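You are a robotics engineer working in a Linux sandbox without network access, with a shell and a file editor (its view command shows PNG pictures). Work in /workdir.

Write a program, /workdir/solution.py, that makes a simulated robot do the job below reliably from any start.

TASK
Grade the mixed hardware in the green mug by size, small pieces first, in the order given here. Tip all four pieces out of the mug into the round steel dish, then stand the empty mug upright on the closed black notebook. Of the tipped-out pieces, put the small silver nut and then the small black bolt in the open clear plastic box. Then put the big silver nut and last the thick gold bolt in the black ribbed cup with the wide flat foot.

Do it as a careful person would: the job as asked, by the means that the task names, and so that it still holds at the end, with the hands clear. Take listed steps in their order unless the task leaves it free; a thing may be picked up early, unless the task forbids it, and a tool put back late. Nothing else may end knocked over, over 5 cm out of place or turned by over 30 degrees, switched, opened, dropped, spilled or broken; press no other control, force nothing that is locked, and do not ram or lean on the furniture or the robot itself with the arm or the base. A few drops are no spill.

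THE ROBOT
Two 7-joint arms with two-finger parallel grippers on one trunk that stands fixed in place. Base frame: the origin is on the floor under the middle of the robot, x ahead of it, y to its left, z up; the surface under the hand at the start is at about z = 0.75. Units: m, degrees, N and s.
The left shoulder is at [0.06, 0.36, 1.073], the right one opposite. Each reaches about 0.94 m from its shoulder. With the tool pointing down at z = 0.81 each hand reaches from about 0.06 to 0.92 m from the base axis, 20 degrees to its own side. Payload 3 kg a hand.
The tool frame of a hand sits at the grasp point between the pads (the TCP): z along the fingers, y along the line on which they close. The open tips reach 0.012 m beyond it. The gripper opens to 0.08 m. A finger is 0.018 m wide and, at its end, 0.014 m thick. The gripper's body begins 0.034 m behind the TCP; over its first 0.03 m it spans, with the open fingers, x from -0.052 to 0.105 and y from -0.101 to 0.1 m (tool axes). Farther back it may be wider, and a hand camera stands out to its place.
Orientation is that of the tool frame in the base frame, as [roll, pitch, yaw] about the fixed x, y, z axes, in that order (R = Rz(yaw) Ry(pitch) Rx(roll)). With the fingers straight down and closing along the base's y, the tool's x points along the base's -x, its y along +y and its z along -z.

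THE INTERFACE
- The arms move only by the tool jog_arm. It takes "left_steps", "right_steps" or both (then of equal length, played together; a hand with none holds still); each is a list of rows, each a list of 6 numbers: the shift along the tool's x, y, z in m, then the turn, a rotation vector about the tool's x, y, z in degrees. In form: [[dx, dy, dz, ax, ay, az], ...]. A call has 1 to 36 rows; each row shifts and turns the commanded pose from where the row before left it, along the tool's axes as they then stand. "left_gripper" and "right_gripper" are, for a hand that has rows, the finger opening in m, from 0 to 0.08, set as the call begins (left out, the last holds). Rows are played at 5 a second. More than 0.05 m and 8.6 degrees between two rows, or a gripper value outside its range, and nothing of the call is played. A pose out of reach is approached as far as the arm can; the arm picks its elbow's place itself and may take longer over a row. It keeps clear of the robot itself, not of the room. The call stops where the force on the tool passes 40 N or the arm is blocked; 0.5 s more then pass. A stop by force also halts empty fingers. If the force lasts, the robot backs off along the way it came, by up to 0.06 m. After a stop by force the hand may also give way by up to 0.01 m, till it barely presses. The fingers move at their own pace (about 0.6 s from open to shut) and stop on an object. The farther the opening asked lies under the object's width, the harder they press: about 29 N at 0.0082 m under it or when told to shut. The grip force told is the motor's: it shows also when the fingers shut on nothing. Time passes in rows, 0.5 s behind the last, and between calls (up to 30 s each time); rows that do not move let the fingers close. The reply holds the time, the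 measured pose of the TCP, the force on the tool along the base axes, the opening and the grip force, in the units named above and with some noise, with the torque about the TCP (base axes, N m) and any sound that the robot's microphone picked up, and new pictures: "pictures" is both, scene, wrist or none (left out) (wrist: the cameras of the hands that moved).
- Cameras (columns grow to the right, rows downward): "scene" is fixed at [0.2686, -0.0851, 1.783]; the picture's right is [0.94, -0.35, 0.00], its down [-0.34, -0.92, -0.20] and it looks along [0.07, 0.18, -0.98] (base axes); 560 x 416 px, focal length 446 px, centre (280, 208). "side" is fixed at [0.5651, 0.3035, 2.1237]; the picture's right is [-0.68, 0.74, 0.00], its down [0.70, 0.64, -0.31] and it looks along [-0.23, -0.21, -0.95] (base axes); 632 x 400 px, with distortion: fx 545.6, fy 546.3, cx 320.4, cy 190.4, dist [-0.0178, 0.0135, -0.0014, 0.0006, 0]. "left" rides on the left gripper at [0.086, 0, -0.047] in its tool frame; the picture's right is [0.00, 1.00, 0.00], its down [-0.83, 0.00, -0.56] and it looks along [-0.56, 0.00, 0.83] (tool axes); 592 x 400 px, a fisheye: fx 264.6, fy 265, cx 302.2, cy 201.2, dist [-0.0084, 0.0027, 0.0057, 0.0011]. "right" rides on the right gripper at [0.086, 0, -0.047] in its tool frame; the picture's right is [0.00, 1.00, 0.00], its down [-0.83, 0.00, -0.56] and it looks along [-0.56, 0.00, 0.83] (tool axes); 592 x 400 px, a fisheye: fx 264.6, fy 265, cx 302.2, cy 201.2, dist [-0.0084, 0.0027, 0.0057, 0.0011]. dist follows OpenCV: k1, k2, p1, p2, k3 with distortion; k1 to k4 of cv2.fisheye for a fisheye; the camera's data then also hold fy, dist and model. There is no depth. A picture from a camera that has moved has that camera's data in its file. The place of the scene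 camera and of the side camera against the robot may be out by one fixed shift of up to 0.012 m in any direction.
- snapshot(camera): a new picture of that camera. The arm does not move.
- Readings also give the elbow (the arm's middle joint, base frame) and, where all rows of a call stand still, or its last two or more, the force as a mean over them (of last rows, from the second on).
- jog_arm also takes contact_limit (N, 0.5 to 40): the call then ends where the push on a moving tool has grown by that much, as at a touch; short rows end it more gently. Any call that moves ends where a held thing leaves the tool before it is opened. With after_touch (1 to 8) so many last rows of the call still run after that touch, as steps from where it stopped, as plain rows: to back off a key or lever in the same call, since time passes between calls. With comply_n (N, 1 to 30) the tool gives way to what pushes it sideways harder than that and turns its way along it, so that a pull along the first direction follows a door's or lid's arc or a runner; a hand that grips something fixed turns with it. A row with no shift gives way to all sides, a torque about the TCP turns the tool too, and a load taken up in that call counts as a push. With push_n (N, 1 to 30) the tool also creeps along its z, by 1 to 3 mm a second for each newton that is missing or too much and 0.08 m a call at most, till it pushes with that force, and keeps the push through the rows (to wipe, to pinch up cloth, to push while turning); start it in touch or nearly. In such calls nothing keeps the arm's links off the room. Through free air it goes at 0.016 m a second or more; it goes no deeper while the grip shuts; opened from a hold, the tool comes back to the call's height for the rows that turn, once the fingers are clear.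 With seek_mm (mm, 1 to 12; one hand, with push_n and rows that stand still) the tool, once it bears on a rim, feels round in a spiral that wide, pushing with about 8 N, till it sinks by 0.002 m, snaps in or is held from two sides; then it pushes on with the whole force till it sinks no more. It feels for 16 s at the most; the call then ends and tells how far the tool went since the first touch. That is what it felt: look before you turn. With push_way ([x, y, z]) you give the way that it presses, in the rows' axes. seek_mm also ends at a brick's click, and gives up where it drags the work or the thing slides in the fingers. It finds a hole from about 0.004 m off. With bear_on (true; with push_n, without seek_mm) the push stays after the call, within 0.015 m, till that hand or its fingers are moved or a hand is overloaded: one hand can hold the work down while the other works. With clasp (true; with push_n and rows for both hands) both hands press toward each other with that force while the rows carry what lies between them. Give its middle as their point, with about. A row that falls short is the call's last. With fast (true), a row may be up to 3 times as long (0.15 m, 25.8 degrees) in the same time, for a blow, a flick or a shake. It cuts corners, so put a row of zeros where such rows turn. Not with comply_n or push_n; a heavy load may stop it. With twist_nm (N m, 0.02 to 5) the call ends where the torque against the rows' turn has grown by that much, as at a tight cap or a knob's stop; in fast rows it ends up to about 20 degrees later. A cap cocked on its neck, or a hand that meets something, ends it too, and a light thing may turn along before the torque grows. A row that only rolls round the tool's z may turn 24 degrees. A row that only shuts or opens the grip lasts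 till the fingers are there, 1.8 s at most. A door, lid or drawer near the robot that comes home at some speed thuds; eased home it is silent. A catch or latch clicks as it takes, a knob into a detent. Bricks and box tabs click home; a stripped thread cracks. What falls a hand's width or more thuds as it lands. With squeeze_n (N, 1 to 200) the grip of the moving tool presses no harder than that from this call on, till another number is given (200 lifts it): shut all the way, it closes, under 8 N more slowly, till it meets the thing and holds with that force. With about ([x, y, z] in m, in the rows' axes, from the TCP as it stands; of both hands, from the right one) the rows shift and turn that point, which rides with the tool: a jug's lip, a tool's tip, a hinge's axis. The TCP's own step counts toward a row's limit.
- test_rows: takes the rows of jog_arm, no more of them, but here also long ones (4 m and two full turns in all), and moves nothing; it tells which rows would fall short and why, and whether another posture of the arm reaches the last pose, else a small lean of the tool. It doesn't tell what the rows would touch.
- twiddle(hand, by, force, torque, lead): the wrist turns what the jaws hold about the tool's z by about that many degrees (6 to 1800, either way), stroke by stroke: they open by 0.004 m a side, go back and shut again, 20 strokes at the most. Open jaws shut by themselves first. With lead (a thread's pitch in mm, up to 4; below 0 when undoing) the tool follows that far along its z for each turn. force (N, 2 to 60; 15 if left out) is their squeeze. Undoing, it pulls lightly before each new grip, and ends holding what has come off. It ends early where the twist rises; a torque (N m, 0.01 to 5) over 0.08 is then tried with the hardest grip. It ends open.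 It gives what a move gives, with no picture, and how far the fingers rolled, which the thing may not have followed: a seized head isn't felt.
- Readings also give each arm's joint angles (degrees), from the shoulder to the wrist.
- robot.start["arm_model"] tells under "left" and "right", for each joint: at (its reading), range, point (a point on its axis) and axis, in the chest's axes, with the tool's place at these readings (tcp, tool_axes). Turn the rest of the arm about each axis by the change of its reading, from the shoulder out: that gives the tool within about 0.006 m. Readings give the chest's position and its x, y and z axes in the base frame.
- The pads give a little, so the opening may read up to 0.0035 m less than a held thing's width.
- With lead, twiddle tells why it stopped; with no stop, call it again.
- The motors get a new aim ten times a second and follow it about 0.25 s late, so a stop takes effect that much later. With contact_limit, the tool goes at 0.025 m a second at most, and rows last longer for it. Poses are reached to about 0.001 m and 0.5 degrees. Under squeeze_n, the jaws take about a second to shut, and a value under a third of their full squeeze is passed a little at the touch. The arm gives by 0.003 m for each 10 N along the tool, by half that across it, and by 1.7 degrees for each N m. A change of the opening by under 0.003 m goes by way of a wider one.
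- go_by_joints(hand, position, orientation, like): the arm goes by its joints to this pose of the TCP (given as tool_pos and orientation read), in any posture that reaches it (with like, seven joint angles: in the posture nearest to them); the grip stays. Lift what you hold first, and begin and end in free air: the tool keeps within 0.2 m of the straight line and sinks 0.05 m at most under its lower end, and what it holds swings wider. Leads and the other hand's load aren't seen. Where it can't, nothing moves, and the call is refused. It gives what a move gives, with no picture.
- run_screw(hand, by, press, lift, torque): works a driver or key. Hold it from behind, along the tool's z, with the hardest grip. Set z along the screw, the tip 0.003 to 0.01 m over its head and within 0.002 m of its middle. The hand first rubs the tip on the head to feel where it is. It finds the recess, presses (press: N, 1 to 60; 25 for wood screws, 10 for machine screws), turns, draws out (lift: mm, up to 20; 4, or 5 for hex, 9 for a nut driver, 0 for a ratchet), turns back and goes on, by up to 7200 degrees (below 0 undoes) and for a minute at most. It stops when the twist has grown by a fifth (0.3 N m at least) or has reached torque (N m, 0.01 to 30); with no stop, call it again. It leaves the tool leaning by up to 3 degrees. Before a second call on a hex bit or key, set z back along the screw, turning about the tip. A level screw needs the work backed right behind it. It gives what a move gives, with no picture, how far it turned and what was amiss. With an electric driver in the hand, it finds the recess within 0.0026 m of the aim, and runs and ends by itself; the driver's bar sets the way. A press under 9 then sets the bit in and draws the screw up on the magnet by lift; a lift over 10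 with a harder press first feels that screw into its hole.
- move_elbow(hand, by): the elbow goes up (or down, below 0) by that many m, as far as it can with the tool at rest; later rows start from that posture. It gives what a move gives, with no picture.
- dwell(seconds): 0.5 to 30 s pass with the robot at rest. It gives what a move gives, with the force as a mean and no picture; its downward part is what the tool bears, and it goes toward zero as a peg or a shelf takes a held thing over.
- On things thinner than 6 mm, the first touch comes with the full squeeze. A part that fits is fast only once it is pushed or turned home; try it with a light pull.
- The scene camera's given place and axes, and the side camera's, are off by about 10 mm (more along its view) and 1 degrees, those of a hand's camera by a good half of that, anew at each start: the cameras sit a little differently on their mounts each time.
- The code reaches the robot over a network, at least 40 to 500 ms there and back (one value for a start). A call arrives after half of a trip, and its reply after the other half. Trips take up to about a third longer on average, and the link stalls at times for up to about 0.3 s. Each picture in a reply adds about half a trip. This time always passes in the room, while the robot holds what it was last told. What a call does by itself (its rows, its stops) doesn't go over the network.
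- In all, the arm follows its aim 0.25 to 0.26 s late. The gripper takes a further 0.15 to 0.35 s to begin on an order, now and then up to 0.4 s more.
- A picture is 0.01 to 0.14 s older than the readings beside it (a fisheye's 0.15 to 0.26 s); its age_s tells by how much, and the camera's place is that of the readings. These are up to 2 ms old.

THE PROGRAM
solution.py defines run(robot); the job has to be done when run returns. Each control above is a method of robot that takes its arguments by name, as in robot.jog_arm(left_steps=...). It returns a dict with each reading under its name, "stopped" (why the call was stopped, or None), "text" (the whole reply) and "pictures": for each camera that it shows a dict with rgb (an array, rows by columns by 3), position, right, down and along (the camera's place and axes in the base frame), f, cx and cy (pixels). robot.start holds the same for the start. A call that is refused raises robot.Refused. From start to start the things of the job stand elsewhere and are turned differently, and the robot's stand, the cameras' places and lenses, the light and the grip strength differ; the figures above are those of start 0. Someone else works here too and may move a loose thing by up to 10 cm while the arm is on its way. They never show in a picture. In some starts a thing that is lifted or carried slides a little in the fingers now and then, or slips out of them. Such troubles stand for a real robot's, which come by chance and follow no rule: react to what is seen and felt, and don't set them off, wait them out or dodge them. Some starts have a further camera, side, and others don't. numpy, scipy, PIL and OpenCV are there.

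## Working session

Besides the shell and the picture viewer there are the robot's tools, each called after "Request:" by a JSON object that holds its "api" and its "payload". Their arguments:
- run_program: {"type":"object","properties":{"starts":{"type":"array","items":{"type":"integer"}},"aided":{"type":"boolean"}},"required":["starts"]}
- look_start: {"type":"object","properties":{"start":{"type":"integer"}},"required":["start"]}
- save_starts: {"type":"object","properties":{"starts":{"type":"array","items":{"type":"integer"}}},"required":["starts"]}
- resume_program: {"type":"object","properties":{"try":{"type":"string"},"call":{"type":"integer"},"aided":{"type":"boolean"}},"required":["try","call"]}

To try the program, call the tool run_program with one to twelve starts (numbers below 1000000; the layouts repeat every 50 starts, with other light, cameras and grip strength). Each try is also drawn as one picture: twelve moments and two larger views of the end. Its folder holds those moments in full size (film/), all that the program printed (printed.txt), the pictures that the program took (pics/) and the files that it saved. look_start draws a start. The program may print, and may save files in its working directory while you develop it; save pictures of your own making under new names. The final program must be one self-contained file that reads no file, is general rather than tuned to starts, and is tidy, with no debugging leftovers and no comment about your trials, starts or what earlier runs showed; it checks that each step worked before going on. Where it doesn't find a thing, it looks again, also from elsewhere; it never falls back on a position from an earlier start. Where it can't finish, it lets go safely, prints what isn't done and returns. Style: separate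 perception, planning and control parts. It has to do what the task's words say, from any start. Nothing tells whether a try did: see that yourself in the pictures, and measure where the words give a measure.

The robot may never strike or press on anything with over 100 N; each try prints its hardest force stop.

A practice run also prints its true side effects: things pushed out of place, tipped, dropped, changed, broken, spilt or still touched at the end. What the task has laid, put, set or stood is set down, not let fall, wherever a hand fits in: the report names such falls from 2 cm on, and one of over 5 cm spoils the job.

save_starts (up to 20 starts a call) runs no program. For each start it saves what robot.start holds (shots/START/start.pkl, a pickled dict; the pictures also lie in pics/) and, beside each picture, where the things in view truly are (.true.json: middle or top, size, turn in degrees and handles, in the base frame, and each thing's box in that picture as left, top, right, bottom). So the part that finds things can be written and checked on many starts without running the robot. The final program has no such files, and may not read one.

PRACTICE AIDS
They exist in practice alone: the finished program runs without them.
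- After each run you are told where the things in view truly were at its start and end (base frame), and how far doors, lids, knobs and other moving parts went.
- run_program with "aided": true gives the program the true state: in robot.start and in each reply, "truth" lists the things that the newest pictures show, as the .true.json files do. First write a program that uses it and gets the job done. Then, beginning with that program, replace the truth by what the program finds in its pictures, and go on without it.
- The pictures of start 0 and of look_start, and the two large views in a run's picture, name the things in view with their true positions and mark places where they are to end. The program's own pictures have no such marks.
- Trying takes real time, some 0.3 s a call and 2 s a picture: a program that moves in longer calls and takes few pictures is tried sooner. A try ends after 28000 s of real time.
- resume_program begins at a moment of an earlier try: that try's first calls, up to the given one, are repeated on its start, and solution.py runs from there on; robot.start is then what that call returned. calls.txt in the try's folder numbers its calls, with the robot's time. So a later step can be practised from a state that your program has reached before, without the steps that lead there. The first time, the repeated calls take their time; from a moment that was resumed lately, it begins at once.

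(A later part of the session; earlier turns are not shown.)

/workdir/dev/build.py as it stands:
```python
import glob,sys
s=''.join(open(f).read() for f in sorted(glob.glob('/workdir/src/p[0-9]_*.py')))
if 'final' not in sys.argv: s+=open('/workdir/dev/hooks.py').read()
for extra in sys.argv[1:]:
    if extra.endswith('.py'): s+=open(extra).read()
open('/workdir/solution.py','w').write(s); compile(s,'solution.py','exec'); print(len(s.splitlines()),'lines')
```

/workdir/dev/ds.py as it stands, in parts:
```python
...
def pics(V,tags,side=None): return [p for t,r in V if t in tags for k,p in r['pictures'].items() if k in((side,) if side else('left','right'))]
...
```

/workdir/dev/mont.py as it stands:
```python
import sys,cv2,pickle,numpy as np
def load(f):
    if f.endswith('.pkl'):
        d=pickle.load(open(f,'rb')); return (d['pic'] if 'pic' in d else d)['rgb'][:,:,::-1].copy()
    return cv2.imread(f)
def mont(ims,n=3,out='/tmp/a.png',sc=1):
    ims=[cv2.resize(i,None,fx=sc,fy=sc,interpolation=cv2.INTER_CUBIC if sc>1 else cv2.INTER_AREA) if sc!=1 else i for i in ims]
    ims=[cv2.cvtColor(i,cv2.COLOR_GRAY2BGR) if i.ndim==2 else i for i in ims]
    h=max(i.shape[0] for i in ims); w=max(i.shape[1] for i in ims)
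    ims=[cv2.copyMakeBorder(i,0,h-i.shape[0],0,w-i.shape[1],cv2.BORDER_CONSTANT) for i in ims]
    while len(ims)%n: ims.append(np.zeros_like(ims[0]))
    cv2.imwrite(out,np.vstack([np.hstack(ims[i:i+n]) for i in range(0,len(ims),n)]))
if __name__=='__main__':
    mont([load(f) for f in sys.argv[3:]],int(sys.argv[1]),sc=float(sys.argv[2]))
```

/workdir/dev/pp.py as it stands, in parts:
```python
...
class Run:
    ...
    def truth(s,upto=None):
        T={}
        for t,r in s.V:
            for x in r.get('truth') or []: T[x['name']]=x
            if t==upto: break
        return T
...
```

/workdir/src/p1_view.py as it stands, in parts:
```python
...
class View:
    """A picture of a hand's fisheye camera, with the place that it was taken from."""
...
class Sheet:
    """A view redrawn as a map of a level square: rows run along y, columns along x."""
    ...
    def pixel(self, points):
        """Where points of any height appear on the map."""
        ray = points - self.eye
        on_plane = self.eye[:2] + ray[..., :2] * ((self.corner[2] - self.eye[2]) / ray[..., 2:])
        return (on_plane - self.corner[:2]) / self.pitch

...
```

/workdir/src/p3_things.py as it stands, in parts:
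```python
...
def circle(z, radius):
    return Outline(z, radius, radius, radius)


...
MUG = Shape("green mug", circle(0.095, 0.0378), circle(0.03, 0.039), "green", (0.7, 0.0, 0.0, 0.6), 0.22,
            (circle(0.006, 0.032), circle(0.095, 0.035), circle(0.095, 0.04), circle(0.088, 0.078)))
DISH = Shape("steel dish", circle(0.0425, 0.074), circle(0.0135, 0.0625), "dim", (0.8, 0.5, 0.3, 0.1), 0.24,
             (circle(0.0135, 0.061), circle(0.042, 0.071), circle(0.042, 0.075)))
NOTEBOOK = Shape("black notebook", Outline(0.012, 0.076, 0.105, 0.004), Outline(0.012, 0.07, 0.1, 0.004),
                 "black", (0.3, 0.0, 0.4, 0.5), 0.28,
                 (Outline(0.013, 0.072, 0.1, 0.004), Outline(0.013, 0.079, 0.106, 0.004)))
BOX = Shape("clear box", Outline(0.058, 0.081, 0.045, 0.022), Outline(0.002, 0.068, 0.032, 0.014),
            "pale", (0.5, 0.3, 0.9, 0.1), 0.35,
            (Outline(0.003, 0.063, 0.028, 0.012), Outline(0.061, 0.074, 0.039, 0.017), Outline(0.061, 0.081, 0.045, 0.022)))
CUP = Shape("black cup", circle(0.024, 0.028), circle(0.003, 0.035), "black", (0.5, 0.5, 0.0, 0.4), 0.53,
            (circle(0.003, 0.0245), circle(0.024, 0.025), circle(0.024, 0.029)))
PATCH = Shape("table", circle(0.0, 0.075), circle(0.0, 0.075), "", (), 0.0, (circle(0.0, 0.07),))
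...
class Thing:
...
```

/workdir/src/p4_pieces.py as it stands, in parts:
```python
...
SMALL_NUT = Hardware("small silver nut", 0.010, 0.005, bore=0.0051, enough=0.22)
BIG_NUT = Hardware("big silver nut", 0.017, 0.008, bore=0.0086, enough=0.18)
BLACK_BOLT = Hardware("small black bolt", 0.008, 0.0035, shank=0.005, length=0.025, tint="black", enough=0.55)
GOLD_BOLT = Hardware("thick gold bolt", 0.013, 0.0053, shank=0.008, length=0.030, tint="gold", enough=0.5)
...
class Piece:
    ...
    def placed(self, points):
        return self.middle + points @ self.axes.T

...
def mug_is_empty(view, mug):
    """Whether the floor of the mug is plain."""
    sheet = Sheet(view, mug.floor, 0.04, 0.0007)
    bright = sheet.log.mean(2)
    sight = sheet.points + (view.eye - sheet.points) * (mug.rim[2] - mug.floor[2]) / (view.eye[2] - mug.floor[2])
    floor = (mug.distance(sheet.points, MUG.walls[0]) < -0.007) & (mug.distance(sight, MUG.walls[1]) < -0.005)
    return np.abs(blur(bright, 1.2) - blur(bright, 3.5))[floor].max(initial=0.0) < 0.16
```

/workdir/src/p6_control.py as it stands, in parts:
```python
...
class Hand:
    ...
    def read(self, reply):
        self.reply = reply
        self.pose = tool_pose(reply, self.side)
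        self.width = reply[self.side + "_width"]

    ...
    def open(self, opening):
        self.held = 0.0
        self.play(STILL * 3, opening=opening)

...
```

```bash
cd /workdir; sed -i 's/max(initial=0.0) < 0.16/max(initial=0.0) < 0.22/' src/p4_pieces.py; python3 dev/build.py
```

```text
1571 lines
```

Request:
{"api": "run_program", "payload": {"starts": [6,7], "aided": true}}

```text
start 6: the program ran to its end; ended at 390 s after 98 calls; force stops 0; side effects: none; picture: runs/011_start6/film.png
truly, at the start (base frame, m): mug middle [0.35, -0.248, 0.797], turned -90.0 degrees; steel parts dish middle [0.391, 0.094, 0.771], turned -50.0 degrees; notebook middle [0.542, -0.162, 0.756], turned 81.0 degrees; six-millimetre nut middle [0.348, -0.248, 0.759], turned -90.0 degrees; spares box middle [0.325, 0.347, 0.78], turned 26.0 degrees; short five-millimetre bolt middle [0.331, -0.239, 0.76], turned -85.0 degrees; ten-millimetre nut middle [0.346, -0.212, 0.761], turned -90.0 degrees; ribbed end cap middle [0.733, 0.063, 0.762], turned 117.0 degrees; short eight-millimetre bolt middle [0.371, -0.234, 0.762], turned -90.0 degrees; yellow bolt middle [0.515, -0.29, 0.768], turned -78.0 degrees; big silver bolt middle [0.55, -0.35, 0.771], turned -78.0 degrees; big silver nut middle [0.55, -0.35, 0.765], turned -78.0 degrees; green circuit board middle [0.63, -0.45, 0.76], turned -82.0 degrees; soldering iron middle [0.644, -0.565, 0.793], turned -90.0 degrees
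truly, at the end (base frame, m): mug middle [0.529, -0.176, 0.81], turned -136.0 degrees; steel parts dish middle [0.391, 0.094, 0.771], turned -50.0 degrees; notebook middle [0.542, -0.162, 0.756], turned 81.0 degrees; spares box middle [0.325, 0.347, 0.78], turned 26.0 degrees; ten-millimetre nut middle [0.34, 0.099, 0.773], turned 44.0 degrees; ribbed end cap middle [0.733, 0.063, 0.762], turned 117.0 degrees; short eight-millimetre bolt middle [0.39, 0.063, 0.769], turned -177.0 degrees; vented controller lid middle [0.559, 0.278, 0.784], turned -61.0 degrees; black controller box middle [0.566, 0.281, 0.766], turned -69.0 degrees; long six-millimetre bolt middle [0.646, 0.462, 0.754], turned 110.0 degrees; short six-millimetre bolt middle [0.689, 0.452, 0.754], turned 60.0 degrees; black controller box cord middle [0.667, 0.528, 0.764]; soldering iron middle [0.644, -0.565, 0.793], turned -90.0 degrees; long six-millimetre bolt middle [0.868, 0.19, 0.754], turned 143.0 degrees; big silver bolt middle [0.55, -0.35, 0.771], turned -78.0 degrees; big silver nut middle [0.55, -0.35, 0.765], turned -78.0 degrees
56 the mug does not stand empty on the notebook: the green mug has moved; trying again
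173 the small silver nut is not in the clear box: the fingers have missed the small black bolt; trying again
312 the small silver nut is not in the clear box: the steel dish has moved; trying again
378 Stopped: the small silver nut cannot be gripped where it lies. Not done: put the small silver nut in the clear box; put the small black bolt in the clear box; put the big silver nut in the black cup; put the thick gold bolt in the black cup.
390 The left hand is not clear: a pose is out of reach.

start 7: the program ran to its end; ended at 684 s after 177 calls; force stops 0; side effects: none; picture: runs/011_start7/film.png
truly, at the start (base frame, m): mug middle [0.35, -0.248, 0.797], turned -90.0 degrees; steel parts dish middle [0.317, -0.054, 0.771], turned -124.0 degrees; notebook middle [0.587, -0.151, 0.756], turned -82.0 degrees; spares box middle [0.325, 0.25, 0.78], turned -124.0 degrees; short five-millimetre bolt middle [0.331, -0.239, 0.76], turned -85.0 degrees; ten-millimetre nut middle [0.346, -0.212, 0.761], turned -90.0 degrees; ribbed end cap middle [0.686, 0.034, 0.762], turned -4.0 degrees; short eight-millimetre bolt middle [0.371, -0.234, 0.762], turned -90.0 degrees; soldering iron middle [0.644, -0.565, 0.793], turned -90.0 degrees; vented controller lid middle [0.559, 0.278, 0.784], turned -61.0 degrees; big silver bolt middle [0.55, -0.35, 0.771], turned -78.0 degrees; big silver nut middle [0.55, -0.35, 0.765], turned -78.0 degrees; green circuit board middle [0.63, -0.45, 0.76], turned -82.0 degrees; black controller box middle [0.566, 0.281, 0.766], turned -69.0 degrees; yellow bolt middle [0.515, -0.29, 0.768], turned -78.0 degrees; soldering iron rest middle [0.65, -0.565, 0.778], turned -90.0 degrees
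truly, at the end (base frame, m): mug middle [0.572, -0.161, 0.81], turned -137.0 degrees; steel parts dish middle [0.317, -0.054, 0.771], turned -124.0 degrees; notebook middle [0.587, -0.151, 0.756], turned -82.0 degrees; six-millimetre nut middle [0.32, 0.263, 0.759], turned 160.0 degrees; spares box middle [0.325, 0.25, 0.78], turned -124.0 degrees; short five-millimetre bolt middle [0.309, 0.217, 0.757], turned -28.0 degrees; ten-millimetre nut middle [0.684, 0.032, 0.758], turned -148.0 degrees; ribbed end cap middle [0.687, 0.034, 0.762], turned -4.0 degrees; short eight-millimetre bolt middle [0.687, 0.03, 0.766], turned 176.0 degrees; vented controller lid middle [0.559, 0.278, 0.784], turned -61.0 degrees; black controller box middle [0.566, 0.281, 0.766], turned -69.0 degrees; black controller box cord middle [0.667, 0.528, 0.764]; long six-millimetre bolt middle [0.868, 0.191, 0.754], turned 143.0 degrees; short six-millimetre bolt middle [0.901, 0.226, 0.754], turned 157.0 degrees; six-millimetre washer middle [0.889, 0.142, 0.751], turned -90.0 degrees; six-millimetre washer middle [0.877, 0.122, 0.751], turned -65.0 degrees
truly, parts that move: controller power button slides from 0 (shut) to 2 (open) mm: -0 at the start, -0 to -0 on the way, -0 at the end; touch pad slides from 0 (shut) to 1 (open) mm: -0 at the start, -0 to -0 on the way, -0 at the end
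309 the small silver nut is not in the clear box: the clear box cannot be seen well; trying again
473 the small black bolt is not in the clear box: the clear box cannot be seen well; trying again
684 The left hand is not clear: a pose is out of reach.
```

```bash
cd /workdir; cut -c1-170 runs/011_start6/log.txt | grep -v "find .* r0.0[02]" | head -150
```

```text
  1   2.3   . l jog 8  [ 427.1  220.3 1097.6] w80.3 f [ 0.7 -0.2  0.2] q [ 32 -18 -13 131   2  83  20] PIC 
  1   2.3   . r jog 8  [ 427.3 -269.9 1098.4] w80.2 f [-1.1 -0.7 -0.1] q [  5 -20   7 133   6  84   9] PIC 
  2   5.4   . l jog 10  [463.1 298.1 960. ] w80.3 f [ 0.1 -0.2 -0.9] q [ 32 -11 -21 147 -13  52 -34] PIC 
  2   5.4   . r jog 10  [ 464.  -347.7  958.9] w80.2 f [ 0.5  1.2 -0.2] q [  6 -12  -1 149 -10  50 -43] PIC 
  3   8.8   . l jog 11  [450.3 299.3 960.3] w80.3 f [ 0.7 -1.1 -0.2] q [ 25 -19 -17 158 -11  36  17] PIC 
  3   8.8   . r jog 11  [ 450.  -349.3  960.5] w80.2 f [0.  0.2 0.3] q [  0 -19   2 159   0  35   1] PIC 
  4  12.2   . l jog 12  [469.1 321.2 916.6] w80.3 f [ 0.7 -0.1 -0.6] q [ 22   2 -26 140  28  60  33] PIC 
  4  12.2   . r jog 12  [ 468.8 -371.7  916.4] w80.2 f [ 0.3  0.2 -0.3] q [ -5   3  -4 139  24  63  30] PIC 
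  5  15.6   . l jog 11  [478.  280.5 925.5] w80.3 f [0.3 0.1 0.2] q [ 27  20 -20 116  10  91   1] PIC 
  5  15.6   . r jog 11  [ 477.4 -330.5  926.1] w80.2 f [-0.6 -0.4 -0.7] q [  0  18   3 118   2  90   3] PIC 
  5  15.6 calib [ 2.7  4.3 -3.3  7.2 -7.7 -2.6] 750.5909433022073
  5  15.6 calib [ 5.6 -0.6  3.2 -6.   6.3  0.2] 750.9159743117389
  5  15.6 find green mug 8 r0.50 z751 0.53 at [ 350.1 -229.4] err [ 0.1 -0.4]
  5  15.6 find steel dish 8 r0.50 z751 0.69 at [392.  94.] err [1. 0.]
  5  15.6 find black notebook 8 r0.50 z751 0.82 at [ 540.  -157.2] err [-2.   4.8]
  5  15.6 find clear box 8 r0.50 z751 0.59 at [324.  345.4] err [-1.  -1.6]
  5  15.6 find black cup 8 r0.50 z751 0.73 at [732.7  62. ] err [-0.3 -1. ]
  6  48.1   . l jog 8  [ 400.1  499.5 1100.4] w80.3 f [ 0.1 -1.  -0.4] q [ 10 -38 -28 146 -18  70  16]  
  7  52.1   . r jog 16 {'right_gripper': 0.08} [ 382.3 -195.6  918.1] w80.2 f [ 1.2  0.  -0.2] q [ 15 -12  14 156   0  45 -19] PIC 
  7  52.1 find green mug 1 r0.12 z751 0.25 at [ 349.4 -229.4] err [-0.6 -0.4]
  7  52.1 find green mug 1 r0.12 z764 NONE
  7  52.1 handle 270.0
  8  56.5   . r jog 16 {'right_gripper': 0.036} [ 379.5 -209.2  869.8] w35.4 f [ 0.1 -0.3  0.7] q [  29    2  -18  153   47   55 -151] PIC 
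  8  56.5 PRINT the mug does not stand empty on the notebook: the green mug has moved; trying again
  9  61.1   . r jog 18 {'right_gripper': 0.08} [ 381.2 -194.1  918.6] w80.1 f [-0.5  0.2  0. ] q [ 12 -12  17 156   1  45 -19] PIC 
  9  61.1 find green mug 1 r0.12 z751 0.27 at [ 349.3 -229.4] err [-0.7 -0.4]
  9  61.1 find green mug 1 r0.12 z764 NONE
  9  61.1 handle 270.0
 10  65.4   . r jog 16 {'right_gripper': 0.036} [ 378.6 -208.1  870.6] w35.7 f [ 0.3 -0.3  0.1] q [  26    1  -15  152   46   55 -150] PIC 
 11  67.9   . r jog 7 {'contact_limit': 4.0} [ 379.9 -208.8  835.5] w35.7 f [0.2 0.8 0.4] q [  26    8  -14  151   51   53 -157]  
 12  70.0   . r jog 3 {'right_gripper': 0.0} [ 379.9 -208.8  835.8] w6.7 f [0.2 0.3 2.1] q [  26    8  -14  151   51   53 -156]  
 13  71.6   . r jog 4  [ 379.8 -209.   895.4] w6.6 f [-0.5 -0.5 -3.6] q [  25   -3  -14  153   44   57 -147]  
 14  74.5   . r jog 11  [302.4  37.6 924. ] w6.6 f [ 0.7 -0.1 -3.4] q [ 40   0  20 143  -8  38 -78] PIC 
 14  74.5 inhand 0.94 pivot 0 tilt 45 true 45
 14  74.5 find steel dish 1 r0.12 z751 0.51 at [388.6  93.2] err [-2.4 -0.8]
 15  80.1   . r jog 18  [450.6  93.6 843.6] w6.6 f [-0.5  0.4 -3.2] q [ 64  35  -2 109 -59  63 -41]  
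 16  88.2   . r jog 36  [443.6  98.2 846.8] w6.6 f [-0.2 -0.1 -3.1] q [ 69  39  -4 105 -63  73 -38]  
 17  95.1   . r jog 30  [440.3 100.4 847.5] w6.6 f [-0.2  0.1 -3.2] q [ 74  43  -6 102 -65  80 -35]  
 18  97.2   . r jog 7  [426.  111.8 859.7] w6.6 f [-0.2 -0.8 -2.4] q [ 80  49  -9  97 -68  92 -34]  
 19 100.5   . r jog 12  [466.8  82.4 923.5] w6.6 f [ 0.   0.6 -4.1] q [ 38  20  11 116 -12  45 -87]  
 20 103.3   . r jog 10  [ 433.8 -160.1  923.6] w6.6 f [ 0.5 -0.3 -3. ] q [ 26  -6   3 150  -8  36 -78] PIC 
 20 103.3 inhand 0.91 pivot 2 tilt 43 true 45
 20 103.3 find black notebook 1 r0.12 z751 0.70 at [ 538.6 -161.3] err [-3.4  0.7]
 21 112.0   . r jog 11  [ 576.1 -166.7  857.4] w6.6 f [ 0.   0.6 -3.6] q [  17   20   -2  129   71   37 -129]  
 22 113.7   . r jog 8 {'contact_limit': 4.0} [ 576.1 -167.2  850.7] w6.6 f [-0.4  0.5 -2.8] q [  17   21   -2  129   72   37 -130]  stopped in row 4 (right hand): the for
 23 115.5   . r jog 3 {'right_gripper': 0.03} [ 576.2 -167.2  850.7] w30.3 f [ 0.1 -0.3  0.6] q [  17   21   -2  129   72   37 -130]  
 24 116.8   . r jog 3  [ 575.1 -166.8  899.9] w30.3 f [ 0.2 -0.6  0.1] q [  17   14   -3  131   66   39 -122]  
 25 120.2   . r jog 13 {'right_gripper': 0.08} [ 572.2 -128.5  919. ] w80.0 f [ 0.2 -0.2  0. ] q [ 40  19 -16 116   2  55 -22] PIC 
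 25 120.2 find green mug 1 r0.12 z751 0.27 at [ 550.  -160.4] err [7.2 2.5]
 25 120.2 find green mug 1 r0.12 z764 0.47 at [ 542.  -163.3] err [-0.8 -0.4]
 25 120.2 empty True
 26 124.5   . r jog 11  [ 400.3 -500.6 1100. ] w80.0 f [0.  0.4 0. ] q [ 12 -39 -30 146 -19  70  17]  
 27 129.1   . l jog 19 {'left_gripper': 0.08} [408.8 108.9 820.8] w80.3 f [-0.2  0.  -0.3] q [ 32  12   3 147  20  26  52] PIC 
 28 132.6   . l jog 13 {'left_gripper': 0.08} [412.8  81.6 821.4] w80.3 f [-0.2 -0.2  0. ] q [ 30  16   7 140   1  34  12] PIC 
 29 136.2   . l jog 13 {'left_gripper': 0.08} [390.4  67.3 821. ] w80.3 f [ 0.3 -1.   0.1] q [ 30  14  12 143 -19  32 -26] PIC 
 30 139.8   . l jog 13 {'left_gripper': 0.08} [367.5  77.5 821. ] w80.3 f [-0.6 -0.1 -0.4] q [ 26  11  15 151 -38  20 -68] PIC 
 31 143.3   . l jog 13 {'left_gripper': 0.08} [364.6 104.  821.2] w80.3 f [ 0.2 -0.2 -0.1] q [  17   10   13  158  -50    4 -124] PIC 
 31 143.3 piece steel dish | small silver nut UNSEEN true [-46.3  24.8   1.7]
 31 143.3 piece steel dish | small black bolt 0.67 tilt 20 at [-46.   20.8  13.5] err [10.3  7.  10.7]
 31 143.3 piece steel dish | big silver nut 0.55 tilt 41 at [-51.8   5.6   8.2] err [-0.5 -0.2 -0.5]
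 31 143.3 piece steel dish | thick gold bolt 1.09 tilt 95 at [-33.    4.4   4.7] err [ 0.3 -0.4  0. ]
 31 143.3 grasp small black bolt cost 9.3 width 9.0 open 16.6 at [353.  112.1 787.3] lean 0 0.5s
 32 160.0   . l jog 35 {'left_gripper': 0.016590820529048988} [352.3 112.  810.9] w16.8 f [-0.4  0.6  0.1] q [ 29   9  10 158  -5  13  50] PIC 
 33 161.8   . l jog 2  [353.2 111.5 805.9] w16.8 f [ 0.1 -0.2 -0.6] q [ 30  10   9 158  -7  13  52]  
 34 162.9   . l jog 2  [353.5 112.3 805.8] w16.8 f [ 0.3 -0.2 -0.7] q [ 30  10   9 158  -7  13  52]  
 35 164.1   . l jog 2  [353.5 112.4 805.9] w16.8 f [0.5 0.  0. ] q [ 29  10   9 158  -6  12  51]  
 36 165.3   . l jog 2  [352.3 112.  806.2] w16.8 f [-0.5 -0.5 -0.1] q [ 30  10   9 158  -7  13  52]  
 37 168.0   . l jog 10 {'contact_limit': 3.0} [353.5 112.4 786.9] w16.8 f [-0.3 -0.3  0.2] q [ 34  14   4 157  -8   9  52]  
 38 170.0   . l jog 3 {'left_gripper': 0.0} [353.5 112.4 787. ] w0.0 f [-0.2 -0.4 -0.8] q [ 34  14   4 157  -8   9  52]  
 39 171.7   . l jog 3 {'left_gripper': 0.016590820529048988} [353.5 112.4 787. ] w17.1 f [ 0.3 -0.3 -0.4] q [ 34  14   4 157  -8   9  52]  
 40 172.9   . l jog 2  [353.2 112.6 810.8] w17.1 f [ 0.3 -0.2 -0.3] q [ 32   9   8 158  -4  13  48]  
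 40 172.9 PRINT the small silver nut is not in the clear box: the fingers have missed the small black bolt; trying again
 41 175.5   . l jog 9 {'left_gripper': 0.08} [412.8 109.  821. ] w80.2 f [-0.3 -0.2 -0.8] q [ 26  12   9 147  18  25  53] PIC 
 42 179.1   . l jog 13 {'left_gripper': 0.08} [415.2  81.4 821.6] w80.2 f [0.6 0.6 0.6] q [ 25  16  12 140  -2  34  15] PIC 
 43 182.6   . l jog 13 {'left_gripper': 0.08} [393.5  66.8 821.4] w80.2 f [-0.5  0.3 -0.7] q [ 24  15  17 142 -20  32 -25] PIC 
 44 186.2   . l jog 13 {'left_gripper': 0.08} [370.   77.8 820.6] w80.2 f [-0.1  0.6  0.1] q [ 20  11  19 151 -41  21 -66] PIC 
 45 189.8   . l jog 13 {'left_gripper': 0.08} [367.  104.2 821.4] w80.2 f [ 0.1  0.  -0.6] q [  11   10   19  157  -52    5 -123] PIC 
 45 189.8 piece steel dish | small silver nut 0.68 tilt 1 at [-45.9  24.2   1.7] err [ 0.4  0.1 -0. ]
 45 189.8 piece steel dish | small black bolt 0.67 tilt 123 at [-53.3  22.1   8.3] err [3.  9.  5.6]
 45 189.8 piece steel dish | big silver nut 0.53 tilt 43 at [-51.9   5.    8.3] err [-0.6 -0.1 -0.5]
 45 189.8 piece steel dish | thick gold bolt 1.13 tilt 94 at [-33.    3.8   4.8] err [ 0.3 -0.3  0.1]
 45 189.8 grasp small black bolt None 0.6s
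 45 189.8 grasp thick gold bolt cost 3.7 width 15.6 open 23.7 at [361.8  85.9 777. ] lean 0 0.5s
 46 204.4   . l jog 25 {'left_gripper': 0.023671156507410404} [362.2  86.  811.2] w23.4 f [ 0.2 -1.1  0.4] q [ 22  12  17 154 -13  16  -9] PIC 
 47 206.3   . l jog 3  [361.7  86.1 790.6] w23.4 f [-0.5 -0.1 -0.1] q [ 25  16  13 153 -18  12  -5]  
 48 208.5   . l jog 7 {'contact_limit': 3.0} [361.8  86.  777.5] w23.4 f [ 0.3 -0.4 -0.7] q [ 27  18  11 152 -20  10  -3]  
 49 210.5   . l jog 3 {'left_gripper': 0.0} [362.   86.1 777.7] w14.4 f [-0.2 -0.1 -0.6] q [ 27  18  11 152 -19  11  -3]  
 50 211.9   . l jog 3  [361.4  86.3 810.4] w14.4 f [ 0.3 -0.5 -0.3] q [ 22  12  17 154 -13  15  -8]  
 50 211.9 release steel dish at [24.5  8.3 13.3] tips 1.3 lean 0 0.2s
 51 214.7   . l jog 9  [416.4 101.6 822.6] w14.4 f [ 0.  -0.4 -0.3] q [ 21  13  13 148  -8  20   5] PIC 
 52 216.4   . l jog 2  [415.5 101.9 822.4] w14.4 f [-0.1 -0.1  0.4] q [ 21  12  13 148  -8  20   6]  
 53 217.6   . l jog 2  [415.8 102.6 822.2] w14.4 f [-0.4  0.3  0.6] q [ 22  12  12 149  -9  19   7]  
 54 218.7   . l jog 2  [416.3 102.3 823.6] w14.4 f [-0.6 -0.7  0.3] q [ 22  12  13 148  -9  20   7]  
 55 221.9   . l jog 12 {'contact_limit': 3.0} [415.8 102.  778.1] w14.4 f [-0.6 -0.4  0.1] q [ 24  20   9 147 -13  13  10]  
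 56 224.2   . l jog 3 {'left_gripper': 0.0184} [415.8 102.2 778.1] w18.5 f [ 0.4 -0.4 -0.2] q [ 24  20   9 147 -13  13  10]  
 57 225.8   . l jog 4  [416.3 103.2 823.5] w18.5 f [ 0.3 -0.5 -0.5] q [ 21  12  14 149  -8  20   5]  
 58 229.6   . l jog 15 {'left_gripper': 0.08} [412.4 108.5 821. ] w79.9 f [ 0.  -0.2  0.1] q [ 24  13  10 147  17  25  55] PIC 
 59 233.1   . l jog 13 {'left_gripper': 0.08} [415.7  83.7 819.9] w79.9 f [0.4 0.2 0.4] q [ 23  16  14 140  -3  34  15] PIC 
 60 236.6   . l jog 13 {'left_gripper': 0.08} [394.2  67.4 822.4] w79.9 f [ 0.8 -0.8 -0.6] q [ 22  15  19 142 -22  33 -24] PIC 
 61 240.2   . l jog 13 {'left_gripper': 0.08} [369.6  78.7 820.5] w79.9 f [-0.1 -0.6 -0.8] q [ 18  11  21 151 -42  21 -65] PIC 
 62 243.7   . l jog 13 {'left_gripper': 0.08} [367.7 103.7 821.7] w79.9 f [0.6 0.2 0. ] q [   8   10   22  157  -52    6 -123] PIC 
 62 243.7 piece steel dish | small silver nut UNSEEN true [-46.3  24.8   1.7]
 62 243.7 piece steel dish | small black bolt 0.70 tilt 58 at [-51.8  18.1  11.2] err [4.5 4.3 8.4]
 62 243.7 piece steel dish | big silver nut 0.55 tilt 43 at [-52.    5.5   8. ] err [-0.7 -0.3 -0.8]
 62 243.7 piece steel dish | thick gold bolt 1.06 tilt 95 at [16.8 18.7  4.9] err [ 1.1 -0.1  0.1]
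 62 243.7 grasp small black bolt None 0.5s
 62 243.7 grasp thick gold bolt cost -0.0 width 7.9 open 18.0 at [408.1 111.9 777. ] lean 0 0.6s
 63 258.2   . l jog 26 {'left_gripper': 0.01799280095186794} [407.8 112.4 810.6] w18.1 f [ 0.2 -0.6 -0.1] q [ 19  13  14 150 -11  17  -5] PIC 
 64 260.1   . l jog 3  [408.2 111.8 790.4] w18.1 f [-0.5  0.4  0. ] q [ 21  17  12 150 -14  14  -3]  
 65 262.3   . l jog 7 {'contact_limit': 3.0} [408.1 112.4 777.7] w18.1 f [0.2 0.7 0.5] q [ 23  20   9 149 -16  12  -1]  
 66 264.4   . l jog 3 {'left_gripper': 0.0} [408.9 111.8 778.1] w6.8 f [-0.3  0.9  1.4] q [ 23  20  10 149 -16  12  -1]  
 67 265.8   . l jog 3  [407.4 112.2 810.2] w6.8 f [ 0.1 -0.1 -0.3] q [ 19  14  14 150 -11  17  -4]  
 67 265.8 release steel dish at [ -0.1 -30.3  13.1] tips 1.1 lean 0 0.2s
 68 269.4   . l jog 13  [391.6  62.9 822.8] w6.8 f [-0.2  0.4 -0.8] q [ 33  13   8 147  -5  20  48] PIC 
 69 271.0   . l jog 2  [391.   62.4 823. ] w6.8 f [-0.4 -0.7 -0.4] q [ 33  13   8 148  -6  20  49]  
 70 272.2   . l jog 2  [391.2  62.5 822.3] w6.8 f [ 0.4 -0.1  0. ] q [ 33  13   8 148  -6  20  49]  
 71 273.4   . l jog 2  [391.2  62.6 823.2] w6.8 f [-0.4  0.  -0.8] q [ 33  13   8 147  -5  20  49]  
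 72 276.9   . l jog 12 {'contact_limit': 3.0} [391.   63.1 778.1] w6.8 f [ 0.2 -0.4 -0.9] q [ 35  21   6 146  -8  13  51]  stopped in row 12 (left hand): the force on the
 73 278.7   . l jog 3 {'left_gripper': 0.012} [391.   63.1 778.1] w11.7 f [ 0.3 -0.3 -1.1] q [ 35  21   6 146  -8  13  51]  
 74 280.2   . l jog 4  [390.4  63.3 822.8] w11.7 f [0.2 0.6 0.3] q [ 33  13   8 148  -5  20  48]  
 75 283.1   . l jog 10 {'left_gripper': 0.08} [412.8 108.2 821.2] w79.9 f [0.2 0.3 1.4] q [ 25  12   9 147  17  25  54] PIC 
 76 286.6   . l jog 13 {'left_gripper': 0.08} [415.9  83.2 821.6] w79.9 f [ 0.2 -0.1 -0.6] q [ 24  16  13 140  -2  34  15] PIC 
 77 290.2   . l jog 13 {'left_gripper': 0.08} [394.1  66.1 821. ] w79.9 f [-0.8  0.  -0.5] q [ 24  15  17 142 -21  33 -24] PIC 
 78 293.8   . l jog 13 {'left_gripper': 0.08} [369.6  77.3 821.1] w79.9 f [ 1.1 -0.4  0.1] q [ 20  11  20 151 -41  21 -65] PIC 
 79 297.3   . l jog 13 {'left_gripper': 0.08} [367.7 104.5 821.6] w79.9 f [-0.2  1.6 -0.4] q [  10   10   20  157  -52    6 -123] PIC 
 79 297.3 piece steel dish | small silver nut UNSEEN true [-46.4  24.1   1.7]
 79 297.3 piece steel dish | small black bolt 0.70 tilt 52 at [-51.5  17.8  11.4] err [4.9 4.7 8.6]
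 79 297.3 piece steel dish | big silver nut 0.54 tilt 42 at [-52.1   5.    8. ] err [-0.7 -0.1 -0.7]
 79 297.3 piece steel dish | thick gold bolt 1.07 tilt 94 at [ -1.4 -31.7   4.7] err [ 0.  -0.8 -0.1]
 79 297.3 grasp small black bolt None 0.5s
 79 297.3 DRAG big silver nut (array([335.6,  98.3, 792.3]), array([27.9, -2.2,  0. ]))
 80 312.3   . l jog 31 {'left_gripper': 0.0} [335.6  98.  813.4] w0.0 f [-0.8  0.6  0.2] q [ 25   8  16 159 -10  14  46] PIC 
 80 312.3 PRINT the small silver nut is not in the clear box: the steel dish has moved; trying again
 81 315.5   . l jog 11 {'left_gripper': 0.08} [412.3 108.8 820.5] w79.7 f [0.4 0.1 0.2] q [ 18  13  16 147  14  24  57] PIC 
 82 319.0   . l jog 13 {'left_gripper': 0.08} [415.9  84.6 821.5] w79.7 f [ 0.2 -0.3  1.1] q [ 17  16  19 140  -5  34  17] PIC 
 83 322.5   . l jog 13 {'left_gripper': 0.08} [394.3  67.8 821.5] w79.7 f [-0.7 -0.6  1.1] q [ 17  16  24 142 -24  34 -22] PIC 
 84 326.1   . l jog 13 {'left_gripper': 0.08} [370.2  77.3 821.4] w79.7 f [-0.7 -0.5 -0.1] q [ 13  12  26 150 -44  22 -64] PIC 
 85 329.6   . l jog 13 {'left_gripper': 0.08} [367.2 104.9 820.6] w79.7 f [-0.7  0.2  0.1] q [   3   11   27  156  -57    7 -119] PIC 
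 85 329.6 piece steel dish | small silver nut UNSEEN true [-46.5  24.1   1.7]
 85 329.6 piece steel dish | small black bolt 0.68 tilt 58 at [-52.   17.5  11.1] err [4.5 4.4 8.4]
 85 329.6 piece steel dish | big silver nut 0.53 tilt 43 at [-52.1   4.9   8.3] err [-0.6 -0.2 -0.4]
 85 329.6 piece steel dish | thick gold bolt 1.07 tilt 94 at [ -1.5 -31.7   5. ] err [ 0.  -0.8  0.2]
 86 338.4   . l jog 6 {'left_gripper': 0.08} [367.5 104.  821.6] w79.7 f [-0.2  0.   0. ] q [   2   11   27  156  -56    7 -120] PIC 
 87 341.9   . l jog 13 {'left_gripper': 0.08} [369.3  78.6 820.8] w79.7 f [ 0.4 -0.3  0. ] q [ 13  12  26 151 -43  22 -64] PIC 
 88 345.4   . l jog 13 {'left_gripper': 0.08} [394.8  68.  821.6] w79.7 f [ 0.1 -0.4  0.4] q [ 18  16  22 142 -24  34 -22] PIC 
 89 348.9   . l jog 13 {'left_gripper': 0.08} [415.6  82.7 820.6] w79.7 f [ 0.  -0.1 -0.1] q [ 18  17  18 140  -5  34  16] PIC 
 90 352.5   . l jog 13 {'left_gripper': 0.08} [412.6 109.7 821.7] w79.7 f [0.3 0.4 0.3] q [ 19  12  15 148  15  24  56] PIC 
 90 352.5 piece steel dish | small silver nut UNSEEN true [-46.5  24.1   1.7]
 90 352.5 piece steel dish | small black bolt 0.69 tilt 58 at [-51.9  17.6  11.5] err [4.6 4.5 8.8]
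 90 352.5 piece steel dish | big silver nut 0.55 tilt 43 at [-52.1   5.1   8.1] err [-0.6  0.  -0.6]
```

```bash
cd /workdir; cat > dev/sv.py <<'E'
import sys,pickle,glob,os,time
sys.path.insert(0,'/workdir/dev')
from mont import mont
for f in sorted(glob.glob('/workdir/src/p[0-7]_*.py')): exec(compile(open(f).read(),f,'exec'))
np.set_printoptions(precision=1,suppress=True,linewidth=160)
KINDS=[SMALL_NUT,BLACK_BOLT,BIG_NUT,GOLD_BOLT]; BYNAME={x.name:x for x in KINDS+[MUG,DISH,NOTEBOOK,BOX,CUP,PATCH]}
class Saved:
    def __init__(s,name):
        s.name=name; s.S=pickle.load(open(f'/workdir/runs/{name}/saved.pkl','rb'))
        s.pics={e[1]:e[2] for e in s.S if e[0]=='pic'}; s.mount={e[1]:e[2] for e in s.S if e[0]=='mount'}
        s.pieces=[e for e in s.S if e[0]=='pieces']; s.things=[e for e in s.S if e[0]=='thing']
    def view(s,call,side=None):
        r=dict(s.pics[call]); side=side or list(r['pictures'])[0]
        r['pictures']={side:{**r['pictures'][side],'rgb':cv2.imdecode(r['pictures'][side]['rgb'],1)}}
        return View(r,side,s.mount[side])
    def case(s,e):
        return [s.view(*k) for k in e[2]],[BYNAME[n] for n in e[3]],Thing(BYNAME[e[4][0]],e[4][1],e[4][2],1),{BYNAME[n]:Piece(BYNAME[n],*p) for n,p in e[5].items()},{BYNAME[n]:c for n,c in e[6].items()}
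    def at(s,call): return s.case([e for e in s.pieces if e[1]<=call][-1])
def bgr(v,g=1.0): return (v.rgb*g).clip(0,255).astype(np.uint8)[:,:,::-1].copy()
def u8(a,lo,hi): return np.clip((a-lo)/(hi-lo)*255,0,255).astype(np.uint8)
def overlay(v,mid,F={},half=0.07,pitch=0.0004,truth={}):
    s=Sheet(v,mid,half,pitch); im=bgr(s,1.4)
    for k,col in zip(KINDS,((0,0,255),(255,0,255),(0,255,0),(255,255,0))):
        if k in F:
            for part in k.parts:
                q=(s.pixel(F[k].placed(part))*16).astype(np.int32); a,b=np.split(q,2)
                cv2.polylines(im,[a,b]+[np.array(x) for x in zip(a,b)][::(1 if len(a)==6 else 4)],True,col,1,cv2.LINE_AA,4)
        if truth.get(k) is not None: cv2.circle(im,tuple(int(x) for x in s.pixel(truth[k])),2,col,-1)
    return im
E
cat > dev/lg.sh <<'E'
#!/bin/bash
# brief log: no plain moves, no small finds
grep -v -E "^ *[0-9]+ +[0-9.]+   \. [lr] jog [0-9]+ +(\{'(left|right)_gripper': 0.08\})? *\[" /workdir/runs/$1/log.txt | grep -v calib | sed -E 's/ q \[[^]]*\]//; s/ f \[[^]]*\]//; s/stopped in row ([0-9]+).*/STOP\1/; s/(left|right)_gripper/g/; s/(0\.[0-9]{4})[0-9]+/\1/; s/ +/ /g' | cut -c1-${2:-130}
E
chmod +x dev/lg.sh; dev/lg.sh 011_start7 | grep -v "find steel dish" | sed -n 6,200p; tail -5 runs/011_start7/log.txt | cut -c1-200
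cd dev; OMP_NUM_THREADS=1 python3 - <<'E'
from sv import *
s=Saved('011_start6'); V,K,site,F,T=s.at(31)
c=site.floor+[-0.04,0.015,0]
mont([overlay(v,c,{},0.035,0.00025) for v in V]+[overlay(v,c,F,0.035,0.00025,T) for v in V],5)
E
```

```text
 7 52.6 find green mug 1 r0.12 z764 NONE
 7 52.6 handle 270.0
 8 57.1 . r jog 16 {'g': 0.036} [ 379.5 -205.8 870.1] w35.9 PIC 
 8 57.1 find green mug 1 r0.02 z751 0.56 at [ 348.5 -229.3] err [-1.5 -0.3]
 9 59.6 . r jog 7 {'contact_limit': 4.0} [ 378.1 -209.2 835.4] w35.9 
 10 61.4 . r jog 3 {'g': 0.0} [ 378.1 -209.2 835.7] w6.5 
 12 65.9 inhand 0.94 pivot 0 tilt 45 true 45
 18 94.0 inhand 0.90 pivot 2 tilt 43 true 45
 18 94.0 find black notebook 1 r0.12 z751 0.68 at [ 583.3 -151.2] err [-3.7 -0.2]
 20 103.5 . r jog 8 {'contact_limit': 4.0} [ 619. -153.4 849.4] w6.4 STOP4
 21 105.1 . r jog 3 {'g': 0.03} [ 619.1 -153.4 849.5] w30.5 
 23 110.0 find green mug 1 r0.12 z751 0.26 at [ 589.9 -151.2] err [ 3.8 -2.9]
 23 110.0 find green mug 1 r0.12 z764 0.42 at [ 586.1 -147.8] err [-0. 0.5]
 23 110.0 empty True
 29 133.9 piece steel dish | small silver nut 0.33 tilt 93 at [-25.3 -49.1 6.9] err [ 0.9 -0.5 1.9]
 29 133.9 piece steel dish | small black bolt 0.89 tilt 66 at [-16.2 -5.7 11.5] err [ 0. -1.1 1.5]
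 29 133.9 piece steel dish | big silver nut 0.52 tilt 4 at [ 7.6 32.2 5.7] err [-0.2 -1.2 1.8]
 29 133.9 piece steel dish | thick gold bolt 0.83 tilt 97 at [-10. -11.7 6.9] err [ 0.2 -1.1 1.9]
 29 133.9 grasp small silver nut cost 7.1 width 5.4 open 13.5 at [296.3 -94.9 776.7] lean 0 0.4s
 29 133.9 grasp small silver nut cost 7.1 width 5.4 open 13.5 at [296.3 -94.9 776.7] lean 0 0.4s
 30 147.6 . l jog 20 {'g': 0.0135} [294.5 -93.4 811.3] w13.3 PIC 
 35 155.2 . l jog 6 {'contact_limit': 3.0} [294.7 -95.1 777.4] w13.3 
 36 157.2 . l jog 3 {'g': 0.0} [294.8 -95.1 777.6] w4.9 
 37 158.7 release steel dish at [24.4 8.5 12.5] tips 0.5 lean 0 0.3s
 42 170.4 . l jog 12 {'contact_limit': 3.0} [343.1 -47. 777.4] w4.9 STOP12
 43 172.3 . l jog 3 {'g': 0.0090} [343.1 -47. 777.4] w9.2 
 49 192.1 piece steel dish | small silver nut 0.39 tilt 86 at [31.5 -0.9 6.8] err [ 0.6 -0.6 1.9]
 49 192.1 piece steel dish | small black bolt 0.88 tilt 67 at [-16.7 -6.3 11.3] err [ 0.4 -1. 2.3]
 49 192.1 piece steel dish | big silver nut 0.51 tilt 4 at [ 7.7 31.5 5.9] err [-0.2 -1.2 1.9]
 49 192.1 piece steel dish | thick gold bolt 0.82 tilt 99 at [-11.9 -13.7 6.6] err [ 0.2 -1.4 1.6]
 49 192.1 grasp small silver nut cost 0.2 width 6.0 open 15.0 at [349. -55.4 776.7] lean 0 0.4s
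 50 206.8 . l jog 29 {'g': 0.0149} [349. -54.5 809.8] w15.1 PIC 
 55 214.3 . l jog 6 {'contact_limit': 3.0} [349.3 -56. 777.8] w15.1 
 56 216.3 . l jog 3 {'g': 0.0} [349.4 -56. 777.8] w5.1 
 58 221.5 find clear box 1 r0.12 z751 0.51 at [326. 247.3] err [ 1. -2.7]
 58 221.5 release clear box at [ 9.1 10.9 30.8] tips 18.8 lean 10 1.9s
 59 229.0 find clear box 1 r0.02 z751 0.45 at [325.4 247.9] err [ 0.4 -2.1]
 63 238.5 . l jog 15 {'contact_limit': 3.0} [334.5 257.6 783.8] w5.1 
 64 240.3 . l jog 3 {'g': 0.0091} [334.3 257.8 783.3] w9.6 
 68 254.1 find clear box 1 r0.02 z751 0.42 at [326.7 248.6] err [ 1.7 -1.4]
 68 254.1 find clear box 1 r0.02 z751 NONE
 69 261.7 find clear box 1 r0.12 z751 0.50 at [326.1 247.3] err [ 1.1 -2.7]
 72 277.5 find clear box 1 r0.02 z751 0.41 at [326.8 248.6] err [ 1.8 -1.4]
 72 277.5 find clear box 1 r0.02 z751 NONE
 73 285.5 find clear box 1 r0.12 z751 0.51 at [326.2 247.3] err [ 1.2 -2.7]
 76 300.9 find clear box 1 r0.02 z751 0.41 at [326.2 247.9] err [ 1.2 -2.1]
 76 300.9 find clear box 1 r0.02 z751 NONE
 77 308.7 find clear box 1 r0.12 z751 0.51 at [325.6 247.2] err [ 0.6 -2.8]
 77 308.7 PRINT the small silver nut is not in the clear box: the clear box cannot be seen well; trying again
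 82 330.5 find clear box 1 r0.02 z751 0.43 at [326.3 248.5] err [ 1.3 -1.5]
 82 330.5 find clear box 1 r0.02 z751 0.39 at [323.7 246.5] err [-1.3 -3.5]
 82 330.5 find clear box 5 r0.00 z751 0.47 at [325.7 247.8] err [ 0.7 -2.2]
 82 330.5 piece clear box | small silver nut 0.33 tilt 90 at [-5.1 13.8 7.3] err [ 0.6 -1.4 1.8]
 87 359.2 piece steel dish | small black bolt 0.89 tilt 67 at [-16.7 -6. 11. ] err [ 0.4 -1.4 2.1]
 87 359.2 piece steel dish | big silver nut 0.52 tilt 4 at [ 7.5 32.1 5.9] err [-0.4 -1.3 1.9]
 87 359.2 piece steel dish | thick gold bolt 0.82 tilt 94 at [-11.5 -12.7 7.3] err [ 0.6 -1.1 2.3]
 87 359.2 grasp small black bolt cost 4.2 width 9.0 open 19.0 at [299.2 -49.4 776.7] lean 0 0.6s
 88 370.1 . l jog 20 {'g': 0.0190} [302.1 -50.1 810.6] w18.7 PIC 
 93 378.0 . l jog 7 {'contact_limit': 3.0} [298.4 -49. 777.5] w18.7 
 94 379.8 . l jog 3 {'g': 0.0} [298.5 -49. 777.7] w8.0 
 96 385.0 find clear box 1 r0.12 z751 0.49 at [325.8 247.1] err [ 0.8 -2.9]
 96 385.0 release clear box at [-28.5 -23.7 33.7] tips 21.7 lean 16 2.0s
 97 392.4 find clear box 1 r0.02 z751 0.45 at [324.5 249.1] err [-0.5 -0.9]
101 402.0 . l jog 14 {'contact_limit': 3.0} [297.8 223.7 786.6] w8.0 
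102 403.4 . l jog 3 {'g': 0.012} [297.7 223.8 786.7] w11.8 
106 417.6 find clear box 1 r0.02 z751 0.40 at [326.5 248.4] err [ 1.5 -1.6]
106 417.6 find clear box 1 r0.02 z751 NONE
107 425.5 find clear box 1 r0.12 z751 0.49 at [325.9 247.1] err [ 0.9 -2.9]
110 440.9 find clear box 1 r0.02 z751 0.42 at [326.6 248.4] err [ 1.6 -1.6]
110 440.9 find clear box 1 r0.02 z751 NONE
111 449.0 find clear box 1 r0.12 z751 0.50 at [326. 247.] err [ 1. -3.]
114 464.8 find clear box 1 r0.02 z751 0.42 at [326. 248.3] err [ 1. -1.7]
114 464.8 find clear box 1 r0.02 z751 NONE
115 472.8 find clear box 1 r0.12 z751 0.51 at [326.1 246.9] err [ 1.1 -3.1]
115 472.8 PRINT the small black bolt is not in the clear box: the clear box cannot be seen well; trying again
120 494.8 find clear box 1 r0.02 z751 0.43 at [326.2 248.1] err [ 1.2 -1.9]
120 494.8 find clear box 1 r0.02 z751 NONE
121 503.3 find clear box 1 r0.12 z751 0.51 at [326.3 247.4] err [ 1.3 -2.6]
126 525.1 find clear box 1 r0.02 z751 0.44 at [326.4 248.7] err [ 1.4 -1.3]
126 525.1 find clear box 1 r0.02 z751 0.36 at [323. 246.7] err [-2. -3.3]
126 525.1 find clear box 5 r0.00 z751 0.45 at [325.8 248. ] err [ 0.8 -2. ]
126 525.1 piece clear box | small black bolt 0.95 tilt 88 at [-16. -32.2 4.9] err [ 0.8 -1.2 1.4]
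126 525.1 piece clear box | small silver nut 0.31 tilt 90 at [-5.2 13.5 7.5] err [ 0.6 -1.5 2. ]
131 552.8 piece steel dish | big silver nut 0.52 tilt 5 at [ 7.4 31.7 5.9] err [-0.5 -1.1 1.9]
131 552.8 piece steel dish | thick gold bolt 0.94 tilt 94 at [-11.6 -13.3 7.4] err [ 0.5 -1.1 2.4]
131 552.8 grasp big silver nut cost 0.0 width 17.0 open 27.1 at [324.5 -23.1 776.7] lean 0 0.3s
132 562.1 . l jog 20 {'g': 0.0270} [323. -22.3 811.4] w27.1 PIC 
136 568.8 . l jog 6 {'contact_limit': 3.0} [324.5 -23. 776.5] w27.2 STOP6
138 571.8 . l jog 3 {'g': 0.0} [325.2 -23.1 777.3] w16.6 
140 578.0 find black cup 1 r0.12 z751 1.03 at [686.7 32.6] err [ 0.7 -1.4]
140 578.0 release black cup at [-0.6 -1.1 35. ] tips 23.0 lean 0 0.4s
141 581.0 find black cup 1 r0.02 z751 0.75 at [686.7 33.3] err [ 0.7 -0.7]
145 586.8 . l jog 5 {'contact_limit': 3.0} [684.8 31.7 788.8] w16.6 
146 588.2 . l jog 3 {'g': 0.0206} [684.8 31.6 788.3] w20.5 
150 601.6 find black cup 1 r0.02 z751 0.97 at [686.6 33.2] err [ 0.6 -0.8]
150 601.6 find black cup 1 r0.02 z751 1.02 at [685.4 32.6] err [-0.6 -1.4]
150 601.6 find black cup 3 r0.00 z751 1.10 at [686.6 32.5] err [ 0.6 -1.5]
150 601.6 piece black cup | big silver nut 0.66 tilt 8 at [-2.4 -1.5 9.3] err [ 0.2 -1. 4.8]
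155 622.0 piece steel dish | thick gold bolt 0.92 tilt 96 at [-11.5 -13.5 7.1] err [ 0.5 -1.3 2.1]
155 622.0 grasp thick gold bolt cost 0.1 width 8.4 open 18.5 at [305.5 -68.3 776.7] lean 0 0.7s
156 633.0 . l jog 30 {'g': 0.0184} [306.3 -68.4 809.7] w18.7 PIC 
161 641.0 . l jog 8 {'contact_limit': 3.0} [305.6 -67.7 776.8] w18.7 
162 643.2 . l jog 3 {'g': 0.0} [305.5 -67.8 776.9] w6.7 
164 650.0 find black cup 1 r0.12 z751 1.00 at [687.2 32.5] err [ 1.2 -1.5]
164 650.0 release black cup at [-0.2 -0.3 33.6] tips 21.6 lean 0 0.1s
165 653.3 find black cup 1 r0.02 z751 0.68 at [686.5 33.2] err [ 0.5 -0.8]
169 659.1 . l jog 5 {'contact_limit': 3.0} [688.2 31.6 787.8] w6.7 
170 660.7 . l jog 3 {'g': 0.012} [688.3 32. 787.6] w12.2 
174 673.3 find black cup 1 r0.02 z751 0.98 at [687.8 33.2] err [ 0.8 -0.8]
174 673.3 find black cup 1 r0.02 z751 1.00 at [686.6 32.5] err [-0.4 -1.5]
174 673.3 find black cup 3 r0.00 z751 1.08 at [687.1 32.5] err [ 0.1 -1.5]
174 673.3 piece black cup | thick gold bolt 0.90 tilt 112 at [ 2.7 -2.8 10.6] err [ 2.8 -0.3 -1.9]
174 673.3 piece black cup | big silver nut 0.26 tilt 10 at [-2.7 -1.7 9.3] err [ 0.4 -1.2 4.8]
177 684.1 PRINT The left hand is not clear: a pose is out of reach.
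177 684.1 END
175 680.0   . l jog 25  [ 492.7  308.9 1042.9] w79.6 f [ 0.1 -0.6 -0.3] q [ -78   99  117  138  -78  109 -209]  
176 681.5   . l jog 3  [ 492.7  309.  1042.7] w79.6 f [0.5 0.3 0.1] q [ -78   99  117  138  -78  109 -209]  
177 684.1   . l jog 9  [ 708.5  323.7 1001.6] w79.6 f [ 0.2 -0.3  0.2] q [ -61   79   98  103  -84   88 -156]  
177 684.1 PRINT The left hand is not clear: a pose is out of reach.
177 684.1 END
```

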